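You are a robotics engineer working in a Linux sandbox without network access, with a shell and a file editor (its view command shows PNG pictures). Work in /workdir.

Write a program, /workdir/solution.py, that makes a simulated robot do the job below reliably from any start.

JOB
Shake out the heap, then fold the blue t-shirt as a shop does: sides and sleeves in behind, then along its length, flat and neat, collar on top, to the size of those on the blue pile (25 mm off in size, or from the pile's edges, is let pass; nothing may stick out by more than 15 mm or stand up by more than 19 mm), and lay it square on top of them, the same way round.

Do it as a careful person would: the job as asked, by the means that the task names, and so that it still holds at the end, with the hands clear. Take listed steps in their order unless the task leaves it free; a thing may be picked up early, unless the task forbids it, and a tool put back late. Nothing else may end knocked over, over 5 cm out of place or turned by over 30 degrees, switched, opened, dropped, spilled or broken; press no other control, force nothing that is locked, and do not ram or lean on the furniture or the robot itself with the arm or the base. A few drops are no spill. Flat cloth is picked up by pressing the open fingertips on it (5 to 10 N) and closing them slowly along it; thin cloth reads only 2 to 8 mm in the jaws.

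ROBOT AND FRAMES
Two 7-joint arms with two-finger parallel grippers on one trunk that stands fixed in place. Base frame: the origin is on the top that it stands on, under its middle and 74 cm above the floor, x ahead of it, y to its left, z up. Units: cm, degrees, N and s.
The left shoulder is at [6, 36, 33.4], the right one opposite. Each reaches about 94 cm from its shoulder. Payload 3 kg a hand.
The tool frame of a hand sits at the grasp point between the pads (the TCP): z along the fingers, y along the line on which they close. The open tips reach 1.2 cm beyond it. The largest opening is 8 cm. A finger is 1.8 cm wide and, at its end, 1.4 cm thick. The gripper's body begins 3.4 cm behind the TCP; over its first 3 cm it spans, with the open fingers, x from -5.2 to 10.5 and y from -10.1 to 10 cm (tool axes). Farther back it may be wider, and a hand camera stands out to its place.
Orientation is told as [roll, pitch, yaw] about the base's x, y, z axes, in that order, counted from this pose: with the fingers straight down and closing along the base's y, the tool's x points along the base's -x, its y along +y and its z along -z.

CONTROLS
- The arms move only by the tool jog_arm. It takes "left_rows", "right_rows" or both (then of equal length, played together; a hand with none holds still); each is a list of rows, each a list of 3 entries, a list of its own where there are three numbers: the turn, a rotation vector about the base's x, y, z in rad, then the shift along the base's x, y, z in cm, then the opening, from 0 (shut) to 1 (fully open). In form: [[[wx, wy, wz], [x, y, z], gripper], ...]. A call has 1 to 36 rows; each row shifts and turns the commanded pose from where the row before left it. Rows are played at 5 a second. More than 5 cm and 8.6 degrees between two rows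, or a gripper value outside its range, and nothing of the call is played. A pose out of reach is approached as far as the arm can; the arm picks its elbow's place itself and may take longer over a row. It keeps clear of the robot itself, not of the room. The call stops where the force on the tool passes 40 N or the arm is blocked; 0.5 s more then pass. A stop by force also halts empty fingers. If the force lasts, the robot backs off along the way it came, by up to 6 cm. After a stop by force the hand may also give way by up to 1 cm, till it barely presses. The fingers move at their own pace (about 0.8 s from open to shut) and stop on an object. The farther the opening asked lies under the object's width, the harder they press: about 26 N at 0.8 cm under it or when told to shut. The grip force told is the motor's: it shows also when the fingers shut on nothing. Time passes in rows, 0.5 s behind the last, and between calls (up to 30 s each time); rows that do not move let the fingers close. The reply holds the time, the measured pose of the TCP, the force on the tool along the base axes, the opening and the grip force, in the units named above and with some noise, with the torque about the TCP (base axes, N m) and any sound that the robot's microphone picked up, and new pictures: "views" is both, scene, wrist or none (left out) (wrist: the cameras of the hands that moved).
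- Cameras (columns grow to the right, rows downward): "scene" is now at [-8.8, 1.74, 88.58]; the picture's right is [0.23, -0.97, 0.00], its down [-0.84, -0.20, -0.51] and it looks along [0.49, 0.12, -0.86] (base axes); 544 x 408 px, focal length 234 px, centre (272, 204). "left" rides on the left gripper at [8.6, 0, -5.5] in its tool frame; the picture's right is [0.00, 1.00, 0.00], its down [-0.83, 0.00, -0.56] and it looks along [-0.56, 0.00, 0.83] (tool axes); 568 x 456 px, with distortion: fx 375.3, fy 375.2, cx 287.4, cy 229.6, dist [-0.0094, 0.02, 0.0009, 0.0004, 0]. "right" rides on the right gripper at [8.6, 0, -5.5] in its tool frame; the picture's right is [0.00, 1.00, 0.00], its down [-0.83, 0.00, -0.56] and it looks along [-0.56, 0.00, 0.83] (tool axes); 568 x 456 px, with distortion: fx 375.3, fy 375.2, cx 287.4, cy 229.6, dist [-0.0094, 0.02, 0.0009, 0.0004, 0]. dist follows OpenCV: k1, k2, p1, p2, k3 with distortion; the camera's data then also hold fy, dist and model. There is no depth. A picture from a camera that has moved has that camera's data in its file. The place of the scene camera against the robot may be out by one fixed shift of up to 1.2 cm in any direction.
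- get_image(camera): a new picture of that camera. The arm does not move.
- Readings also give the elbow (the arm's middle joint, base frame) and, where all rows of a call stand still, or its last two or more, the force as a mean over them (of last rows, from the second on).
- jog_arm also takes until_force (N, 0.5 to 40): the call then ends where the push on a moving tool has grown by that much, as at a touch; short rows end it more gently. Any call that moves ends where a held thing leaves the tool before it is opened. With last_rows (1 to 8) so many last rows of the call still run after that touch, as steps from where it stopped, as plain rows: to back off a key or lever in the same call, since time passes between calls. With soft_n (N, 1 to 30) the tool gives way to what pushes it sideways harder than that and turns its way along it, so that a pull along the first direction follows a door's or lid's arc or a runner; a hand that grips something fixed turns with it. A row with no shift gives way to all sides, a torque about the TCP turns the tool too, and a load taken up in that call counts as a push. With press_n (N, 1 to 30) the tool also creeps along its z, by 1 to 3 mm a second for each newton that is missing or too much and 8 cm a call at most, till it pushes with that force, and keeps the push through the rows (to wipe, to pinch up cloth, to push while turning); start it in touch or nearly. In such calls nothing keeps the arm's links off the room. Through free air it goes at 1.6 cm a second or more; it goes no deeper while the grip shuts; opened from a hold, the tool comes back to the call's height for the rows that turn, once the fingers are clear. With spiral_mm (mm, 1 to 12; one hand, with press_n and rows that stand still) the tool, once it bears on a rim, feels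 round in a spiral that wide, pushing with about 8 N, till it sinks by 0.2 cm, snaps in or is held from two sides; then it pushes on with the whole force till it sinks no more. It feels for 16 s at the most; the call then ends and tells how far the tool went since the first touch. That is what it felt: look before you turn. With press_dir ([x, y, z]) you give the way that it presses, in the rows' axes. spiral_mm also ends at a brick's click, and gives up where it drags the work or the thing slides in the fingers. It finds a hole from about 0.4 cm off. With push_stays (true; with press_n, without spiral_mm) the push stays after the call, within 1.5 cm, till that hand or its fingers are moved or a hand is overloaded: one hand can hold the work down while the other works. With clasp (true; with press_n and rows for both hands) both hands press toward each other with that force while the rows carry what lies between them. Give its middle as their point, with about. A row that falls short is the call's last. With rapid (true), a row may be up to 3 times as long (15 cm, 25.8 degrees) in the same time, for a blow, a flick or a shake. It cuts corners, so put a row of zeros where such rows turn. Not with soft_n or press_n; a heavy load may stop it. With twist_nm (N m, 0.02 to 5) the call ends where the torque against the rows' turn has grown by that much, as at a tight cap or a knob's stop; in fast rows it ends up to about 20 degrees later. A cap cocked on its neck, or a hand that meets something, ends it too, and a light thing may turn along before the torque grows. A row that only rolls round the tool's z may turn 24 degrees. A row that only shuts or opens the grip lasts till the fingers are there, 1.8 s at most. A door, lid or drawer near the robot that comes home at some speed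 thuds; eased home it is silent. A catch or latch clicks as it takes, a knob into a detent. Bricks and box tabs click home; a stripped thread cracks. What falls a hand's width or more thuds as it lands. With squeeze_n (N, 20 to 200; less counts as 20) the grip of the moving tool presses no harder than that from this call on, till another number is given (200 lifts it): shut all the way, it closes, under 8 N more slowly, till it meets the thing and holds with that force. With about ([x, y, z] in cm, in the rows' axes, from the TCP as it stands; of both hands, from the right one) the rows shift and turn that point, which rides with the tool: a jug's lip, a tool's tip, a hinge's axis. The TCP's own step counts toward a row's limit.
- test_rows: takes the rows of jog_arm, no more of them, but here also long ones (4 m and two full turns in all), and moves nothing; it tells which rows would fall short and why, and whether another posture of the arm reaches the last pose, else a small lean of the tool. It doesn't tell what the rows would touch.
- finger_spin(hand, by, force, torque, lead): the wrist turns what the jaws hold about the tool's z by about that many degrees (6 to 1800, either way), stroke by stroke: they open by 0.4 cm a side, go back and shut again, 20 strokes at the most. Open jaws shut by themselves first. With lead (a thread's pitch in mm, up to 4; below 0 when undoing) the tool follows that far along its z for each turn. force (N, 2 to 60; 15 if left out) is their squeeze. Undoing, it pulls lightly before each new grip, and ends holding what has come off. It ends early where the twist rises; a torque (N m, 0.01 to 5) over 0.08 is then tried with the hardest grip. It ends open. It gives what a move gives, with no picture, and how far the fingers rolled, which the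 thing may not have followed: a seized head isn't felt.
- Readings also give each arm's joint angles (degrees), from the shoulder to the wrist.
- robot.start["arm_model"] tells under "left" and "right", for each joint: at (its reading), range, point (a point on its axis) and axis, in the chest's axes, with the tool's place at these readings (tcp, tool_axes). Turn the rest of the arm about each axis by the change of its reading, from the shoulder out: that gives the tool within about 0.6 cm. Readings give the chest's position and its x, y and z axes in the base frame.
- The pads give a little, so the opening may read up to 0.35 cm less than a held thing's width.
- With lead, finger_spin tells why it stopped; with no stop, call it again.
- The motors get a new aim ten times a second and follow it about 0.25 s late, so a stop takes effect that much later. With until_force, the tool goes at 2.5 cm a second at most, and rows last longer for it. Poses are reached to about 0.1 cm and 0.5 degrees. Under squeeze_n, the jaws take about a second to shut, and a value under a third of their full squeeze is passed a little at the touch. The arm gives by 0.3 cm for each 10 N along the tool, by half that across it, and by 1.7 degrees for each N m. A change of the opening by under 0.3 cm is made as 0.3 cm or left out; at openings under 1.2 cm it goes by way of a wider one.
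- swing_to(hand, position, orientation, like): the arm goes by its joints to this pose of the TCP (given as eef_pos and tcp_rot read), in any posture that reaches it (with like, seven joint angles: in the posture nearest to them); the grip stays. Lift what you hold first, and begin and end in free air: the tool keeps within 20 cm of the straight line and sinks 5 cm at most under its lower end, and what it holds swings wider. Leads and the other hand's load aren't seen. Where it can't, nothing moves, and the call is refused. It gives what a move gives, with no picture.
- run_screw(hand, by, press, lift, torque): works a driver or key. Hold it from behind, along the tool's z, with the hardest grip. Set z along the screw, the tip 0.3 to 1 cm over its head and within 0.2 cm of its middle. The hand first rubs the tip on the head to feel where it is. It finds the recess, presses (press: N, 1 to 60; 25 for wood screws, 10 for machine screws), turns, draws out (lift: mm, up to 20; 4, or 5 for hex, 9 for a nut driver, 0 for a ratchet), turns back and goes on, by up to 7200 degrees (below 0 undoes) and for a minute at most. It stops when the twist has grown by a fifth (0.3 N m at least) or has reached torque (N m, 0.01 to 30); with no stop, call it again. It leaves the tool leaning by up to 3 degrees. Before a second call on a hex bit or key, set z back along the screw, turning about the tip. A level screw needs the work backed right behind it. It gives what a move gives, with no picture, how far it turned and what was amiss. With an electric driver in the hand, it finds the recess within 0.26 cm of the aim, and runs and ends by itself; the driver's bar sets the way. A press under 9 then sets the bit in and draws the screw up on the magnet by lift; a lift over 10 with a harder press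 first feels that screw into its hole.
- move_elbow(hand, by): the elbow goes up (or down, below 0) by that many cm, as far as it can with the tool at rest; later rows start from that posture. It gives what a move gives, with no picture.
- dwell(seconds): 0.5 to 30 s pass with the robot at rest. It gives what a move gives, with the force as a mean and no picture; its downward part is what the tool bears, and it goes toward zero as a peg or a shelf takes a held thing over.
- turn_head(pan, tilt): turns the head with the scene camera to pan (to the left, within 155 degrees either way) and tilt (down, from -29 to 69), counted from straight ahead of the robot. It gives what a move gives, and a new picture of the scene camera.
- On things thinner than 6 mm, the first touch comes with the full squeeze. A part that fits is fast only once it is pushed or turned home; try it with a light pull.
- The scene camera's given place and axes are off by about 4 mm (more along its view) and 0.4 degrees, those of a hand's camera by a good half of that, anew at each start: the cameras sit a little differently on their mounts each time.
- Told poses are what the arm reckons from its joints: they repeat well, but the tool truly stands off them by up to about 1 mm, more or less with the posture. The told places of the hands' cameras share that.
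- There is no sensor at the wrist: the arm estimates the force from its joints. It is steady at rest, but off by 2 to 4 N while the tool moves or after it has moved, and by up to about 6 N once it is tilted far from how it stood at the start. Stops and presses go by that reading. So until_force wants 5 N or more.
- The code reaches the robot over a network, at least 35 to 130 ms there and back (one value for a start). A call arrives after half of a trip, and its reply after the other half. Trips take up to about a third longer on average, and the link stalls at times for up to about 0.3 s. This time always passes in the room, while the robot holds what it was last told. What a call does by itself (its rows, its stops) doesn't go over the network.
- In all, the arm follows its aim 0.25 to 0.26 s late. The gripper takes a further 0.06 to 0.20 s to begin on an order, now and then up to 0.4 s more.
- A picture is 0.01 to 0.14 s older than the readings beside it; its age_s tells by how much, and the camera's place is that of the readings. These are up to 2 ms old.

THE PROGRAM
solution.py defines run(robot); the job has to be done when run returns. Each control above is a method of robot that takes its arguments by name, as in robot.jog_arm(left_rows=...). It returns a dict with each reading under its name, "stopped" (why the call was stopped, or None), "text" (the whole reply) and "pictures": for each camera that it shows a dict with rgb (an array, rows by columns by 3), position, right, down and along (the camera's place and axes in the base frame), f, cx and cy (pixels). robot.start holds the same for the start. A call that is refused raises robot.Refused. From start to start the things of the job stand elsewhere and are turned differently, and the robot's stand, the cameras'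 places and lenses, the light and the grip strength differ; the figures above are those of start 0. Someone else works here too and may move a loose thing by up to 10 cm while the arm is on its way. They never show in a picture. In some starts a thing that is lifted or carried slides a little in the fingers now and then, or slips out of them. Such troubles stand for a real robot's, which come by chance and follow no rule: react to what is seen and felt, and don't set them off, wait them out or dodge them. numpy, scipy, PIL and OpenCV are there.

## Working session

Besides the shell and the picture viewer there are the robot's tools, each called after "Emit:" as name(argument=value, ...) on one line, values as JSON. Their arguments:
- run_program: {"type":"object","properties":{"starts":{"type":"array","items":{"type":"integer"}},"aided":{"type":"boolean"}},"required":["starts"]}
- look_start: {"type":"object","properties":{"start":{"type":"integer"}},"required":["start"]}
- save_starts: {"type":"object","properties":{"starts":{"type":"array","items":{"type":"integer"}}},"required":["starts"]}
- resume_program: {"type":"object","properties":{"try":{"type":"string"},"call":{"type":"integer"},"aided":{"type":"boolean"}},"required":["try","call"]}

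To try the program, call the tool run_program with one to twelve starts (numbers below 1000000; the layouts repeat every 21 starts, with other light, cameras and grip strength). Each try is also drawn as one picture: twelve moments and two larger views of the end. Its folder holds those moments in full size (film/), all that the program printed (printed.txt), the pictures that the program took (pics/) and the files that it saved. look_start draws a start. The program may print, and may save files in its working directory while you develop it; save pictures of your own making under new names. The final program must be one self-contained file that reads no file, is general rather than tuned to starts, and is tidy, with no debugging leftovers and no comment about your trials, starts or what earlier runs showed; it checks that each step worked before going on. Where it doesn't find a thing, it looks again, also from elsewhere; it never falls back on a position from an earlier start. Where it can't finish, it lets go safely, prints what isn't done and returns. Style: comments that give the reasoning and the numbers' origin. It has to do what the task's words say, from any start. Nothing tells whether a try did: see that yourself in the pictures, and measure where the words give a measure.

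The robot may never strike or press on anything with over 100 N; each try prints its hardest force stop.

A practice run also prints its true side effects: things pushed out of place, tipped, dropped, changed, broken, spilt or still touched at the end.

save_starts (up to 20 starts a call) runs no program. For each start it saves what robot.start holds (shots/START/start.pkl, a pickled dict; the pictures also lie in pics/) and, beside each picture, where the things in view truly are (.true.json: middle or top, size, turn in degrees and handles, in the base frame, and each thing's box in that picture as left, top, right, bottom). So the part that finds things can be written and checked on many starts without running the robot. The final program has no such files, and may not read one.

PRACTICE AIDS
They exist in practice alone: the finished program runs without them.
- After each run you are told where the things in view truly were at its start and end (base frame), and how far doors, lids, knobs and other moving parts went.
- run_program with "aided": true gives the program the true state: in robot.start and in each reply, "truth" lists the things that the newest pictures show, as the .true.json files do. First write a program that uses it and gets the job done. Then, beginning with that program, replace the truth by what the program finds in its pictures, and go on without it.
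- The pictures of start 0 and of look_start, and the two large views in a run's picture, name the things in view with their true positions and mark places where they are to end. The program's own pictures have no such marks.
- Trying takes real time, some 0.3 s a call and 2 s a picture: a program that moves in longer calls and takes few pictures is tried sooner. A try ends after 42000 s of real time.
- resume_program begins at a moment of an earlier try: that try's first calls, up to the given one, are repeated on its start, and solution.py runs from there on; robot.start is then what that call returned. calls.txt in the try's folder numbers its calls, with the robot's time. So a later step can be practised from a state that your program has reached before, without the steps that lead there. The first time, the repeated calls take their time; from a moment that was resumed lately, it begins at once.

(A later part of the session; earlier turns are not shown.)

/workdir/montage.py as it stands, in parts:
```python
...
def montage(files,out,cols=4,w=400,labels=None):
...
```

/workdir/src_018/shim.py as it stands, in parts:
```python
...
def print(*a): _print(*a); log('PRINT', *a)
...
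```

```bash
cd /workdir && cat lp.py util.py montage.py; ./lg 018_start0 230 | grep -v "pic \|truth" | sed -n '/== fetch_pile/,$p' | head -150
```

```text
"""Pictures by log position: pics(run) -> list of (call n, stage, cam, file, line)"""
import re,glob,cv2,numpy as np,pickle,os
def index(r):
    cache='/tmp/idx_%s.pkl'%r
    if os.path.exists(cache): return pickle.load(open(cache,'rb'))
    F={}
    for f in sorted(glob.glob('runs/%s/pics/*.png'%r)):
        F.setdefault((f.split('_')[-1][:-4],int(cv2.imread(f)[::37,::41].sum())),f)
    out=[];stage='';n=0;line=''
    for l in open('runs/%s/log.txt'%r):
        m=re.match(r'(\d+) (\w+) t=',l)
        if m: n=int(m.group(1)); line=l
        elif l.startswith('== ') and l.split()[1] not in('pinch','widen'): stage=l.split()[1]
        elif l.startswith('   pic'):
            _,c,k=l.split(); out.append((n,stage,c,F.get((c,int(k))),line))
    pickle.dump(out,open(cache,'wb')); return out
import numpy as np, cv2, json, pickle
def project(c,P):
    P=np.asarray(P,float)-np.asarray(c['position'])
    z=P@np.asarray(c['along']); z=np.where(z<1e-3,1e-3,z)
    x=P@np.asarray(c['right'])/z; y=P@np.asarray(c['down'])/z
    if 'dist' in c:
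        k1,k2,p1,p2,k3=c['dist']; r2=np.minimum(x*x+y*y,2.0); g=1+k1*r2+k2*r2**2+k3*r2**3
        x,y=x*g+2*p1*x*y+p2*(r2+2*x*x),y*g+p1*(r2+2*y*y)+2*p2*x*y
    return np.stack([c['cx']+c['f']*x,c['cy']+c.get('fy',c['f'])*y],-1)
def top(c,xr=(-40,70),yr=(-70,110),res=0.2,z=0,grid=True):
    xs=np.arange(xr[1],xr[0],-res); ys=np.arange(yr[1],yr[0],-res)
    X,Y=np.meshgrid(xs,ys,indexing='ij')
    uv=project(c,np.stack([X,Y,X*0+z],-1)).astype(np.float32)
    im=cv2.remap(np.ascontiguousarray(c['rgb'][...,::-1]),uv[...,0],uv[...,1],cv2.INTER_CUBIC)
    if grid:
        ov=im.copy()
        for x in range(-100,150,10):
            r=int(round((xr[1]-x)/res)); cv2.line(ov,(0,r),(im.shape[1],r),(0,255,255),1); cv2.putText(im,str(x),(2,r-2),0,0.4,(0,0,255),1);cv2.putText(ov,str(x),(2,r-2),0,0.4,(0,0,255),1)
        for y in range(-150,150,10):
            r=int(round((yr[1]-y)/res)); cv2.line(ov,(r,0),(r,im.shape[0]),(0,255,255),1); cv2.putText(im,str(y),(r+2,12),0,0.4,(0,0,255),1);cv2.putText(ov,str(y),(r+2,12),0,0.4,(0,0,255),1)
        im=cv2.addWeighted(im,0.75,ov,0.25,0)
    return im
def load(p):
    c=json.load(open(p[:-4]+'.json')); c['rgb']=cv2.imread(p)[...,::-1].copy(); return c
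import sys,cv2,numpy as np
def montage(files,out,cols=4,w=400,labels=None):
    ims=[]
    for i,f in enumerate(files):
        im=cv2.imread(f) if isinstance(f,str) else f
        if im is None: im=np.zeros((408,544,3),np.uint8)
        im=cv2.resize(im,(w,int(round(im.shape[0]*w/im.shape[1]))),interpolation=cv2.INTER_AREA if im.shape[1]>w else cv2.INTER_CUBIC)
        t=labels[i] if labels else (f.replace('runs/','').replace('pics/','').replace('.png','') if isinstance(f,str) else '')
        cv2.putText(im,t,(3,13),0,0.45,(0,0,0),3); cv2.putText(im,t,(3,13),0,0.45,(0,255,255),1); ims.append(im)
    H=max(i.shape[0] for i in ims); ims=[np.pad(i,((0,H-i.shape[0]),(0,0),(0,0))) for i in ims]
    while len(ims)%cols: ims.append(ims[0]*0)
    cv2.imwrite(out,np.vstack([np.hstack(ims[i:i+cols]) for i in range(0,len(ims),cols)]))
if __name__=='__main__': montage(sys.argv[3:],'/tmp/m.png',int(sys.argv[1]),int(sys.argv[2]))
== fetch_pile Rect(41.3 -19.7 a=93.1 31.3x26.8)
== see_pile 4.7
50 jog_arm t=159.8 real=3 L [44.39,59.91,45.0] [0,34,0] 8.0 F [0.3,1.4,0.7] R [49.94,-38.14,25.98] [10,0,90] 8.0 F [-0.8,2.5,-0.2] 
--> see_pile None (Rect(34.9 59.7 a=0.8 35.2x27.5),[('folde',[35.1,60.3,3.7],92.0),('folde',[34.5,59.8,1.7],89.0)])
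== push Rect(45.0 24.0 a=18.0 35.2x27.5) -90
51 jog_arm t=161.9 real=1 L [32.13,78.0,17.02] [-1,38,88] 8.0 F [0.0,1.5,-1.7] R [49.94,-38.12,25.97] [10,0,90] 8.0 F [-0.8,2.6,0.4] 
52 jog_arm t=163.7 real=1 L [31.98,78.1,8.97] [-1,38,89] 8.0 F [-0.4,0.6,0.4] R [49.92,-38.16,25.97] [10,0,90] 8.0 F [-0.5,1.9,0.2] 
53 jog_arm t=167.1 real=2 L [32.05,77.92,1.72] [-2,38,88] 8.0 F [-0.8,0.9,2.5] R [49.92,-38.16,25.97] [10,0,90] 8.0 F [-0.6,2.0,0.2] 
54 jog_arm t=174.1 real=12 L [37.62,38.28,1.75] [-2,38,105] 8.0 F [-3.2,5.3,2.8] R [49.92,-38.15,25.97] [10,0,90] 8.0 F [-0.5,1.9,0.1] 
55 jog_arm t=176.5 real=2 L [43.0,41.45,16.89] [-2,38,105] 8.0 F [0.0,0.7,-0.1] R [49.92,-38.16,25.98] [10,0,90] 8.0 F [-1.0,2.3,0.1] 
== see_pile 4.7
56 jog_arm t=179.4 real=3 L [54.07,24.05,44.97] [0,34,0] 8.0 F [0.8,1.7,0.0] R [50.08,-37.88,25.97] [10,0,90] 8.0 F [-1.2,2.3,-0.9] 
--> see_pile None (Rect(44.6 24.2 a=18.8 35.2x27.5),[('folde',[44.8,24.6,3.7],110.0),('folde',[44.8,24.5,1.7],107.0)])
== push Rect(35.3 34.9 a=88.0 35.2x27.5) 90
57 jog_arm t=181.3 real=1 L [58.48,9.53,16.99] [-2,38,-74] 8.0 F [-0.3,4.4,1.4] R [50.08,-37.87,25.97] [10,0,90] 8.0 F [-1.4,1.5,-0.7] 
58 jog_arm t=182.3 real=1 L [58.44,9.61,8.99] [-1,38,-74] 8.0 F [1.4,3.4,3.6] R [50.01,-37.78,25.96] [10,0,90] 8.0 F [-1.9,1.3,-0.7] 
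59 jog_arm t=185.8 real=2 L [58.39,9.64,1.74] [-1,38,-74] 8.0 F [-0.9,4.4,3.6] R [50.01,-37.79,25.96] [10,0,90] 8.0 F [-1.8,1.3,-0.7] 
60 jog_arm t=191.6 real=9 L [51.53,42.77,1.74] [-1,38,-5] 7.97 F [2.3,0.2,4.6] R [50.01,-37.78,25.96] [10,0,90] 8.0 F [-1.8,1.4,-0.7] 
61 jog_arm t=193.1 real=1 L [54.85,42.7,16.96] [-2,38,-5] 8.0 F [0.6,2.9,1.3] R [50.01,-37.78,25.96] [10,0,90] 8.0 F [-1.9,1.3,-0.5] 
== see_pile 4.7
62 jog_arm t=194.5 real=2 L [44.28,34.84,44.98] [0,34,0] 8.0 F [0.9,3.6,1.6] R [50.03,-38.04,26.06] [10,0,90] 8.0 F [-0.5,1.2,0.0] 
--> see_pile None (Rect(32.4 37.5 a=76.8 35.2x27.5),[('folde',[32.9,38.1,3.7],168.0),('folde',[33.5,37.7,1.7],165.0)])
== push Rect(39.0 22.5 a=90.0 35.2x27.5) 180
63 jog_arm t=196.5 real=2 L [31.2,60.22,17.05] [-2,38,74] 8.0 F [-1.3,0.6,0.0] R [50.05,-37.99,26.05] [10,0,90] 8.0 F [-0.8,1.5,-1.6] 
64 jog_arm t=197.7 real=1 L [31.11,60.04,9.0] [-1,38,74] 8.0 F [-1.6,0.9,0.5] R [50.05,-38.01,26.04] [10,0,90] 8.0 F [-0.7,1.4,-1.9] 
65 jog_arm t=201.1 real=2 L [31.08,60.12,1.66] [-1,38,74] 8.0 F [1.2,2.5,1.2] R [50.05,-38.0,26.04] [10,0,90] 8.0 F [-0.7,1.4,-1.9] 
66 jog_arm t=204.5 real=6 L [27.9,42.25,1.79] [-1,38,88] 8.0 F [0.7,3.7,2.3] R [50.05,-38.0,26.05] [10,0,90] 8.0 F [-0.8,1.4,-1.8] 
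67 jog_arm t=206.3 real=2 L [43.04,45.63,17.01] [-2,38,87] 8.0 F [-2.0,1.1,-0.7] R [50.05,-38.0,26.03] [10,0,90] 8.0 F [-0.6,0.9,-1.5] 
== see_pile 4.7
68 jog_arm t=208.3 real=2 L [43.24,23.17,44.98] [0,34,0] 8.0 F [1.1,2.6,1.9] R [49.94,-38.0,26.06] [10,0,90] 8.0 F [-0.6,1.9,-1.7] 
--> see_pile None (Rect(33.6 21.0 a=87.7 35.2x27.5),[('folde',[33.9,21.4,3.7],179.0),('folde',[34.0,20.9,1.7],176.0)])
== see_packet Rect(40.7 -23.3 a=90.3 34.3x25.3)
69 jog_arm t=210.6 real=2 L [49.75,-11.27,44.98] [-15,22,-7] 8.0 F [0.6,2.1,1.1] R [50.06,-38.1,25.95] [10,0,90] 8.0 F [0.4,2.6,-0.4] 
--> see_packet Rect(41.5 -19.6 a=94.0 31.2x26.8) top_z 5.5
== draw_onto_pile Rect(41.5 -19.6 a=94.0 31.2x26.8)
70 jog_arm t=213.8 real=2 L [52.41,8.7,23.97] [0,-12,-176] 5.19 F [0.4,0.5,0.0] R [28.77,-21.14,24.08] [13,-17,-177] 5.19 F [0.6,1.5,-1.2] 
71 swing_to t=215.9 real=1 L [52.42,8.7,23.91] [0,-12,-176] 5.19 F [-0.8,2.1,-0.6] R [28.79,-21.17,24.08] [13,-17,-178] 5.19 F [0.6,1.5,-1.3] 
72 jog_arm t=217.6 real=1 L [52.33,-5.31,16.09] [0,-12,-176] 5.19 F [2.0,1.3,0.8] R [28.78,-6.93,15.94] [0,5,-176] 5.19 F [-0.3,3.0,-1.8] 
== pinch {'left': (array([52.3,-5.3, 1.6]),array([[ 1. , 0.1,-0.2],
       [ 0.1,-1. ,-0. ],
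       [-0.2, 0. ,-1. ]])),'right': (array([28.8,-7. , 1.6]),array([[ 1. , 0.1, 0.1],
       [ 0.1,-1. , 0. ],
       [ 0.1, 0. ,-1. ]]))} 0.65
73 jog_arm t=219.6 real=1 L [52.34,-5.44,8.68] [0,-12,-176] 5.19 F [-0.5,2.8,2.6] R [28.74,-6.99,8.67] [0,5,-176] 5.19 F [-0.2,3.4,-1.1] 
74 jog_arm t=228.6 real=225 L [52.36,-5.37,2.11] [0,-12,-176] 0.81 F [-0.8,2.1,8.5] R [28.84,-6.96,2.04] [0,5,-176] 0.78 F [1.3,1.4,12.1] 
--> pinch None [('left',array([52.4,-5.4, 2.1]),0.81,8.5),('right',array([28.8,-7. , 2. ]),0.78,12.1)]
75 jog_arm t=230.2 real=34 L [44.98,0.65,16.57] [0,-12,178] 0.7 F [-0.9,0.3,-0.6] R [20.35,1.4,16.66] [0,5,178] 0.75 F [3.0,2.1,-1.4] 
76 jog_arm t=233.6 real=77 L [46.4,34.42,7.84] [-15,-12,180] 0.7 F [-0.9,0.3,2.0] R [21.88,33.62,9.37] [-13,5,177] 0.72 F [2.5,1.7,-3.1] 
77 jog_arm t=235.7 real=48 L [46.39,34.73,8.83] [-15,-12,180] 4.0 F [1.5,1.8,0.5] R [21.77,33.95,10.44] [-13,5,177] 4.03 F [2.0,1.4,-3.8] stopped in row 4 (left hand): the arm was blocked (arm near the other arm); the commanded po
PRINT Attempt 1 failed: stopped in row 4 (left hand): the arm was blocked (arm near the other arm); the commanded pose is now the measured one
== withdraw
78 jog_arm t=236.5 real=17 L [46.42,34.72,8.79] [-15,-12,180] 4.0 F [1.6,2.0,0.6] R [21.78,33.84,10.19] [-13,5,177] 4.03 F [2.4,1.7,-4.4] 
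79 jog_arm t=237.7 real=28 L [46.42,34.73,8.79] [-15,-12,180] 8.0 F [1.9,2.4,0.8] R [21.78,33.84,10.18] [-13,5,177] 8.0 F [2.4,1.6,-4.3] 
80 jog_arm t=239.3 real=22 L [46.34,34.74,21.98] [-15,-12,180] 8.0 F [-0.2,1.4,1.4] R [21.85,33.76,22.0] [-13,5,177] 8.0 F [0.2,1.1,-1.5] 
81 swing_to t=244.4 real=3 L [53.13,16.31,36.16] [0,0,0] 8.0 F [0.3,2.5,2.2] R [21.84,33.77,21.99] [-13,5,177] 8.0 F [0.3,1.1,-1.5] 
82 swing_to t=248.1 real=2 L [53.12,16.3,36.15] [0,0,0] 8.0 F [0.4,2.4,2.3] R [50.37,-29.58,34.35] [0,0,0] 8.0 F [2.2,3.2,-1.4] 
== clear_pile
83 jog_arm t=249.9 real=2 L [42.56,20.96,45.07] [0,34,0] 8.0 F [0.9,1.2,-0.1] R [49.98,-38.03,25.99] [10,0,90] 8.0 F [-0.3,2.4,0.2] 
84 jog_arm t=251.9 real=1 L [46.86,55.14,39.95] [0,0,-90] 8.0 F [0.2,0.9,1.3] R [33.03,9.11,22.04] [0,0,90] 8.0 F [1.4,2.6,-2.6] 
85 jog_arm t=259.0 real=31 L [46.97,55.04,39.95] [0,0,-90] 8.0 F [-0.3,1.9,0.5] R [33.17,9.09,6.82] [0,0,90] 8.0 F [-0.1,2.9,1.7] stopped in row 33 (right hand): the force on the tool changed by as much as was asked; the commanded
86 jog_arm t=263.4 real=92 L [46.97,55.04,39.95] [0,0,-90] 8.0 F [-0.5,1.8,0.5] R [33.11,8.98,6.71] [0,-1,90] 0.38 F [-0.4,3.6,0.4] 
87 jog_arm t=270.2 real=86 L [46.97,55.04,39.93] [0,0,-90] 8.0 F [0.6,1.1,0.2] R [49.98,-38.01,26.02] [10,0,90] 8.0 F [0.2,2.1,-1.7] 
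== see_pile 4.7
88 jog_arm t=272.2 real=10 L [42.54,20.97,45.01] [0,34,0] 8.0 F [0.0,3.0,1.0] R [49.97,-37.96,25.99] [10,0,90] 8.0 F [0.1,2.0,-1.1] 
--> see_pile None (Rect(33.6 21.0 a=87.5 35.2x27.5),[('folde',[33.9,21.4,3.7],179.0),('folde',[34.0,20.9,1.7],176.0)])
== return_pile 4.7
== push Rect(45.1 60.0 a=88.0 35.2x27.5) 0
89 jog_arm t=275.2 real=2 L [28.48,-0.51,17.09] [-2,38,-95] 8.0 F [0.1,2.5,4.5] R [49.96,-37.94,25.98] [10,0,90] 8.0 F [0.9,1.5,-1.1] 
90 jog_arm t=276.3 real=1 L [28.36,-0.41,8.93] [-2,38,-95] 8.0 F [-0.1,2.3,2.2] R [49.96,-37.96,25.99] [10,0,90] 8.0 F [0.9,1.6,-0.8] 
91 jog_arm t=279.8 real=11 L [28.4,-0.54,1.85] [-1,38,-95] 8.0 F [0.8,4.6,5.8] R [49.95,-37.94,25.99] [10,0,90] 8.0 F [0.8,1.6,-0.7] 
92 jog_arm t=286.8 real=110 L [40.01,40.83,1.78] [-1,38,-95] 8.0 F [-1.4,-1.7,8.3] R [49.95,-37.94,25.99] [10,0,90] 8.0 F [0.7,1.6,-0.8] 
93 jog_arm t=288.5 real=25 L [42.96,37.65,16.8] [-2,38,-94] 8.0 F [-0.4,3.2,0.9] R [49.95,-37.94,25.98] [10,0,90] 8.0 F [0.9,1.6,-0.8] 
== see_pile 4.7
94 jog_arm t=291.3 real=7 L [53.95,60.02,44.92] [0,34,0] 8.0 F [0.5,1.5,2.6] R [50.07,-38.0,25.99] [10,0,90] 8.0 F [0.7,2.8,-1.2] 
--> see_pile None (Rect(44.2 59.5 a=92.2 35.2x27.5),[('folde',[44.5,59.8,3.7],-177.0),('folde',[45.1,59.4,1.7],-180.0)])
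== push Rect(34.6 43.4 a=0.8 35.2x27.5) 180
95 jog_arm t=293.4 real=1 L [50.24,81.4,17.17] [-2,38,89] 8.0 F [0.0,2.3,-1.2] R [50.06,-38.03,25.98] [10,0,90] 8.0 F [0.0,2.2,-1.7] 
96 jog_arm t=294.4 real=1 L [50.23,81.47,8.92] [-2,38,90] 8.0 F [-0.2,0.9,1.1] R [50.06,-38.02,25.97] [10,0,90] 8.0 F [0.3,1.8,-1.5] 
97 jog_arm t=297.8 real=2 L [50.18,81.35,1.63] [-1,38,90] 8.0 F [0.0,1.6,0.6] R [50.06,-38.02,25.97] [10,0,90] 8.0 F [0.5,1.8,-1.7] 
98 jog_arm t=305.7 real=118 L [55.79,39.12,1.89] [-2,37,5] 8.0 F [14.2,3.7,1.5] R [50.05,-38.03,25.97] [10,0,90] 8.0 F [0.2,1.7,-1.8] 
99 jog_arm t=306.9 real=22 L [55.47,36.95,2.18] [-2,37,1] 8.0 F [10.0,2.2,2.0] R [50.05,-38.03,25.96] [10,0,90] 8.0 F [0.9,2.3,-2.4] stopped in row 2 (left hand): the force on the tool passed its limit at 43 N (the readings are fr
PRINT A push went wrong: stopped in row 2 (left hand): the force on the tool passed its limit at 43 N (the readings are from after the stop); the commanded pose is now the measured one
== withdraw
100 jog_arm t=307.7 real=14 L [55.4,36.98,2.23] [-2,37,0] 8.0 F [5.4,1.9,3.0] R [50.06,-38.02,25.96] [10,0,90] 8.0 F [0.7,2.1,-2.4] 
101 jog_arm t=308.6 real=6 L [55.3,37.02,2.19] [-2,37,0] 8.0 F [3.1,2.0,3.6] R [50.06,-38.02,25.97] [10,0,90] 8.0 F [0.8,2.2,-2.4] 
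102 jog_arm t=310.2 real=26 L [55.21,37.1,21.99] [-2,37,0] 8.0 F [-0.4,3.4,1.3] R [50.09,-37.99,25.96] [10,0,90] 8.0 F [0.5,1.9,-2.3] 
103 swing_to t=312.0 real=20 L [53.11,16.29,36.14] [0,0,0] 8.0 F [-0.2,2.6,0.3] R [50.06,-38.0,25.97] [10,0,90] 8.0 F [0.4,1.3,-2.3] 
104 swing_to t=315.0 real=2 L [53.14,16.32,36.1] [0,0,0] 8.0 F [-0.1,2.5,0.1] R [50.31,-29.64,34.29] [0,0,0] 8.0 F [1.3,1.5,-2.8] 
== see_pile 4.7
105 jog_arm t=316.8 real=2 L [51.91,50.15,44.99] [-1,34,0] 8.0 F [0.9,1.2,2.0] R [50.06,-38.05,26.05] [10,0,90] 8.0 F [-0.7,2.0,-2.2] 
106 jog_arm t=317.6 real=1 L [49.97,49.46,45.0] [0,34,0] 8.0 F [3.8,3.3,2.6] R [50.03,-37.91,25.99] [10,0,90] 8.0 F [-0.1,1.9,-2.2] 
--> see_pile None (Rect(35.7 35.0 a=26.9 35.2x27.5),[])
== push Rect(34.9 59.7 a=0.8 35.2x27.5) 90
107 jog_arm t=319.4 real=1 L [39.06,16.24,17.0] [-1,38,-66] 8.0 F [0.9,3.6,3.5] R [49.92,-38.0,25.98] [10,0,90] 8.0 F [-0.9,2.9,-0.8] 
108 jog_arm t=320.4 real=6 L [39.2,16.16,9.01] [-2,38,-66] 8.0 F [0.7,3.6,4.2] R [49.91,-37.99,25.98] [10,0,90] 8.0 F [-0.8,2.7,-1.3] 
109 jog_arm t=324.2 real=77 L [39.15,16.08,2.35] [-2,37,-66] 8.0 F [0.3,2.2,7.8] R [49.92,-37.99,25.98] [10,0,90] 8.0 F [-0.9,2.7,-1.4] stopped in row 8 (left hand): the force on the tool changed by as much as was asked; the comma
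PRINT A push went wrong: something lies where the fingers should go down
== withdraw
110 jog_arm t=325.0 real=26 L [39.16,16.16,2.39] [-2,37,-66] 8.0 F [-0.4,1.7,7.1] R [49.92,-37.99,25.98] [10,0,90] 8.0 F [-0.8,2.7,-1.4] 
111 jog_arm t=325.7 real=25 L [39.16,16.16,2.39] [-2,37,-66] 8.0 F [-0.5,1.5,6.9] R [49.92,-37.99,25.98] [10,0,90] 8.0 F [-0.8,2.7,-1.5] 
112 jog_arm t=327.3 real=46 L [39.08,16.24,21.88] [-2,38,-66] 8.0 F [0.5,4.0,0.2] R [49.92,-37.99,25.97] [10,0,90] 8.0 F [-0.9,2.9,-1.0] 
113 swing_to t=329.1 real=8 L [53.13,16.33,36.15] [0,0,0] 8.0 F [0.4,1.9,0.4] R [49.92,-37.97,25.98] [10,0,90] 8.0 F [-0.8,3.0,-0.9] 
114 swing_to t=332.1 real=2 L [53.11,16.29,36.1] [0,0,0] 8.0 F [0.4,2.1,0.0] R [50.31,-29.68,34.39] [0,0,0] 8.0 F [0.9,1.7,-1.1] 
== see_pile 4.7
115 jog_arm t=333.9 real=3 L [44.68,34.97,45.1] [0,34,0] 8.0 F [1.7,1.4,1.4] R [49.99,-38.03,25.89] [10,0,90] 8.0 F [-0.5,2.3,-0.8] 
--> see_pile None (Rect(35.4 35.0 a=27.1 35.2x27.5),[('folde',[36.1,34.6,3.7],119.0),('folde',[32.7,35.3,1.7],113.0)])
== push Rect(34.9 59.7 a=0.8 35.2x27.5) 90
116 jog_arm t=335.6 real=1 L [38.66,16.07,16.9] [-1,39,-66] 8.0 F [0.3,4.7,3.7] R [49.99,-38.04,25.92] [10,0,90] 8.0 F [-1.0,2.4,-0.9] 
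117 jog_arm t=336.5 real=1 L [38.67,16.13,9.02] [-2,38,-65] 8.0 F [0.6,4.0,2.0] R [50.0,-38.0,25.92] [10,0,90] 8.0 F [-1.1,2.3,-0.7] 
118 jog_arm t=340.3 real=74 L [38.66,16.11,2.39] [-2,37,-66] 8.0 F [-0.3,2.3,6.3] R [50.0,-38.01,25.91] [10,0,90] 8.0 F [-1.1,2.5,-0.7] stopped in row 8 (left hand): the force on the tool changed by as much as was asked; the comma
PRINT A push went wrong: something lies where the fingers should go down
== withdraw
119 jog_arm t=341.1 real=21 L [38.66,16.13,2.4] [-2,38,-66] 8.0 F [-0.7,2.6,6.4] R [49.99,-38.01,25.91] [10,0,90] 8.0 F [-1.1,2.5,-0.7] 
120 jog_arm t=341.8 real=21 L [38.66,16.13,2.4] [-2,38,-66] 8.0 F [-0.7,2.8,6.5] R [49.99,-38.01,25.91] [10,0,90] 8.0 F [-1.2,2.5,-0.8] 
121 jog_arm t=343.4 real=35 L [38.54,16.17,21.97] [-2,38,-65] 8.0 F [1.3,2.2,1.2] R [49.99,-38.01,25.91] [10,0,90] 8.0 F [-0.8,2.2,-0.6] 
122 swing_to t=345.1 real=7 L [53.14,16.33,36.18] [0,0,0] 8.0 F [-1.2,2.3,-0.6] R [50.0,-37.99,25.92] [10,0,90] 8.0 F [-0.9,2.2,-0.6] 
123 swing_to t=348.2 real=2 L [53.13,16.35,36.14] [0,0,0] 8.0 F [-0.9,2.2,-0.9] R [50.35,-29.66,34.3] [0,0,0] 8.0 F [0.9,-0.2,-1.0] 
== see_pile 4.7
124 jog_arm t=350.0 real=2 L [44.37,34.91,45.06] [0,34,0] 8.0 F [0.9,2.2,-0.1] R [49.96,-38.03,25.97] [10,0,90] 8.0 F [-1.5,2.2,-1.9] 
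--> see_pile None (Rect(35.4 34.8 a=27.9 35.2x27.5),[('folde',[36.1,34.6,3.7],119.0),('folde',[32.7,35.3,1.7],113.0)])
== push Rect(34.9 59.7 a=0.8 35.2x27.5) 90
125 jog_arm t=351.6 real=1 L [38.88,15.95,16.93] [-1,39,-65] 8.0 F [0.2,4.6,3.3] R [49.96,-38.02,26.02] [10,0,90] 8.0 F [-1.3,1.9,-1.8] 
126 jog_arm t=352.6 real=1 L [38.88,15.91,9.05] [-2,38,-64] 8.0 F [1.0,5.0,4.7] R [49.97,-38.0,26.01] [10,0,90] 8.0 F [-1.3,1.5,-1.6] 
127 jog_arm t=356.5 real=69 L [38.96,15.86,2.19] [-2,37,-65] 8.0 F [0.5,3.3,8.9] R [49.97,-38.0,26.01] [10,0,90] 8.0 F [-1.3,1.8,-1.5] stopped in row 8 (left hand): the force on the tool changed by as much as was asked; the comman
PRINT A push went wrong: something lies where the fingers should go down
== withdraw
128 jog_arm t=357.3 real=23 L [38.93,15.88,2.22] [-2,37,-65] 8.0 F [1.1,2.8,8.1] R [49.97,-38.0,26.01] [10,0,90] 8.0 F [-1.3,1.8,-1.5] 
129 jog_arm t=358.1 real=22 L [38.93,15.88,2.22] [-2,37,-65] 8.0 F [1.3,2.8,8.0] R [49.97,-38.0,26.02] [10,0,90] 8.0 F [-1.2,1.7,-1.6] 
130 jog_arm t=359.6 real=34 L [38.84,16.0,21.91] [-2,38,-65] 8.0 F [0.2,2.4,1.5] R [49.97,-38.0,26.01] [10,0,90] 8.0 F [-0.8,1.7,-1.8] 
131 swing_to t=361.4 real=6 L [53.17,16.35,36.11] [0,0,0] 8.0 F [-1.6,1.6,-0.4] R [49.98,-37.97,26.01] [10,0,90] 8.0 F [-0.5,1.8,-1.7] 
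132 swing_to t=364.4 real=2 L [53.12,16.32,36.11] [0,0,0] 8.0 F [-1.6,1.5,-0.1] R [50.34,-29.67,34.3] [0,0,0] 8.0 F [-0.4,0.6,-1.3] 
== see_pile 4.7
133 jog_arm t=366.2 real=2 L [44.44,34.75,45.03] [0,34,0] 8.0 F [0.8,2.8,1.8] R [49.94,-38.05,26.01] [10,0,90] 8.0 F [0.0,3.2,-0.5] 
--> see_pile None (Rect(35.4 34.8 a=27.7 35.2x27.5),[('folde',[36.1,34.6,3.7],119.0),('folde',[32.7,35.3,1.7],113.0)])
== push Rect(34.9 59.7 a=0.8 35.2x27.5) 90
134 jog_arm t=367.9 real=1 L [38.82,15.97,16.97] [-2,38,-65] 8.0 F [-0.1,5.7,1.9] R [49.91,-38.02,26.06] [10,0,90] 8.0 F [1.1,2.2,-1.0] 
135 jog_arm t=368.9 real=1 L [38.92,15.98,8.99] [-2,38,-65] 8.0 F [0.3,3.3,3.2] R [49.91,-38.05,26.06] [10,0,90] 8.0 F [1.7,2.6,-1.3] 
136 jog_arm t=372.6 real=67 L [38.88,15.9,2.25] [-2,38,-65] 8.0 F [0.1,2.9,8.1] R [49.91,-38.05,26.06] [10,0,90] 8.0 F [1.7,2.7,-1.2] stopped in row 8 (left hand): the force on the tool changed by as much as was asked; the command
PRINT A push went wrong: something lies where the fingers should go down
== withdraw
137 jog_arm t=373.4 real=22 L [38.88,15.9,2.25] [-2,38,-65] 8.0 F [0.2,2.7,8.4] R [49.91,-38.04,26.06] [10,0,90] 8.0 F [1.7,2.6,-1.2] 
138 jog_arm t=374.2 real=22 L [38.88,15.9,2.25] [-2,38,-65] 8.0 F [0.2,2.8,8.1] R [49.91,-38.04,26.06] [10,0,90] 8.0 F [1.6,2.6,-1.2] 
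139 jog_arm t=375.8 real=40 L [38.78,15.96,21.84] [-2,38,-65] 8.0 F [2.0,3.1,1.4] R [49.91,-38.04,26.06] [10,0,90] 8.0 F [1.5,2.5,-1.4] 
140 swing_to t=377.5 real=8 L [53.18,16.31,36.2] [0,0,0] 8.0 F [-0.2,0.9,0.4] R [49.92,-38.03,26.06] [10,0,90] 8.0 F [1.3,2.3,-1.4] 
141 swing_to t=380.5 real=2 L [53.17,16.3,36.14] [0,0,0] 8.0 F [-0.2,1.0,0.2] R [50.35,-29.65,34.35] [0,0,0] 8.0 F [0.2,2.3,-3.0] 
== see_pile 4.7
142 jog_arm t=382.3 real=2 L [44.4,34.83,45.05] [-1,34,0] 8.0 F [-0.1,1.4,1.1] R [50.01,-38.03,25.98] [10,0,91] 8.0 F [1.1,2.8,-2.3] 
--> see_pile None (Rect(35.4 34.7 a=28.6 35.2x27.5),[('folde',[36.1,34.6,3.7],119.0),('folde',[32.7,35.3,1.7],113.0)])
== push Rect(34.9 59.7 a=0.8 35.2x27.5) 90
143 jog_arm t=384.7 real=2 L [38.97,15.87,16.98] [-1,38,-64] 8.0 F [0.5,2.6,3.0] R [50.01,-37.99,25.97] [10,0,90] 8.0 F [1.3,2.2,-2.0] 
```

```bash
cd /workdir && python3 - <<'E'
from util import *; from montage import montage
d='runs/018_start0/pics/'
import glob
print(sorted(glob.glob(d+'*.png'))[-75:-30])
ims=[d+'085_scene.png',d+'087_scene.png',d+'095_left.png',d+'100_left.png',d+'107_left.png',d+'121_left.png']
montage(ims,'/tmp/m.png',3,560)
E
```

```text
['runs/018_start0/pics/002_left.png', 'runs/018_start0/pics/002_right.png', 'runs/018_start0/pics/003_left.png', 'runs/018_start0/pics/003_right.png', 'runs/018_start0/pics/009_scene.png', 'runs/018_start0/pics/010_scene.png', 'runs/018_start0/pics/011_scene.png', 'runs/018_start0/pics/012_left.png', 'runs/018_start0/pics/012_right.png', 'runs/018_start0/pics/013_scene.png', 'runs/018_start0/pics/014_scene.png', 'runs/018_start0/pics/015_scene.png', 'runs/018_start0/pics/016_scene.png', 'runs/018_start0/pics/017_scene.png', 'runs/018_start0/pics/018_scene.png', 'runs/018_start0/pics/019_scene.png', 'runs/018_start0/pics/020_right.png',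 'runs/018_start0/pics/021_scene.png', 'runs/018_start0/pics/022_scene.png', 'runs/018_start0/pics/023_scene.png', 'runs/018_start0/pics/024_scene.png', 'runs/018_start0/pics/025_scene.png', 'runs/018_start0/pics/026_scene.png', 'runs/018_start0/pics/028_scene.png', 'runs/018_start0/pics/030_left.png', 'runs/018_start0/pics/030_right.png', 'runs/018_start0/pics/034_scene.png', 'runs/018_start0/pics/035_scene.png', 'runs/018_start0/pics/036_scene.png', 'runs/018_start0/pics/037_scene.png', 'runs/018_start0/pics/039_left.png', 'runs/018_start0/pics/039_right.png', 'runs/018_start0/pics/040_left.png', 'runs/018_start0/pics/042_left.png', 'runs/018_start0/pics/046_scene.png', 'runs/018_start0/pics/047_scene.png', 'runs/018_start0/pics/048_scene.png', 'runs/018_start0/pics/054_left.png', 'runs/018_start0/pics/054_right.png', 'runs/018_start0/pics/055_left.png', 'runs/018_start0/pics/055_right.png', 'runs/018_start0/pics/063_left.png', 'runs/018_start0/pics/063_right.png', 'runs/018_start0/pics/070_left.png', 'runs/018_start0/pics/070_right.png']
```

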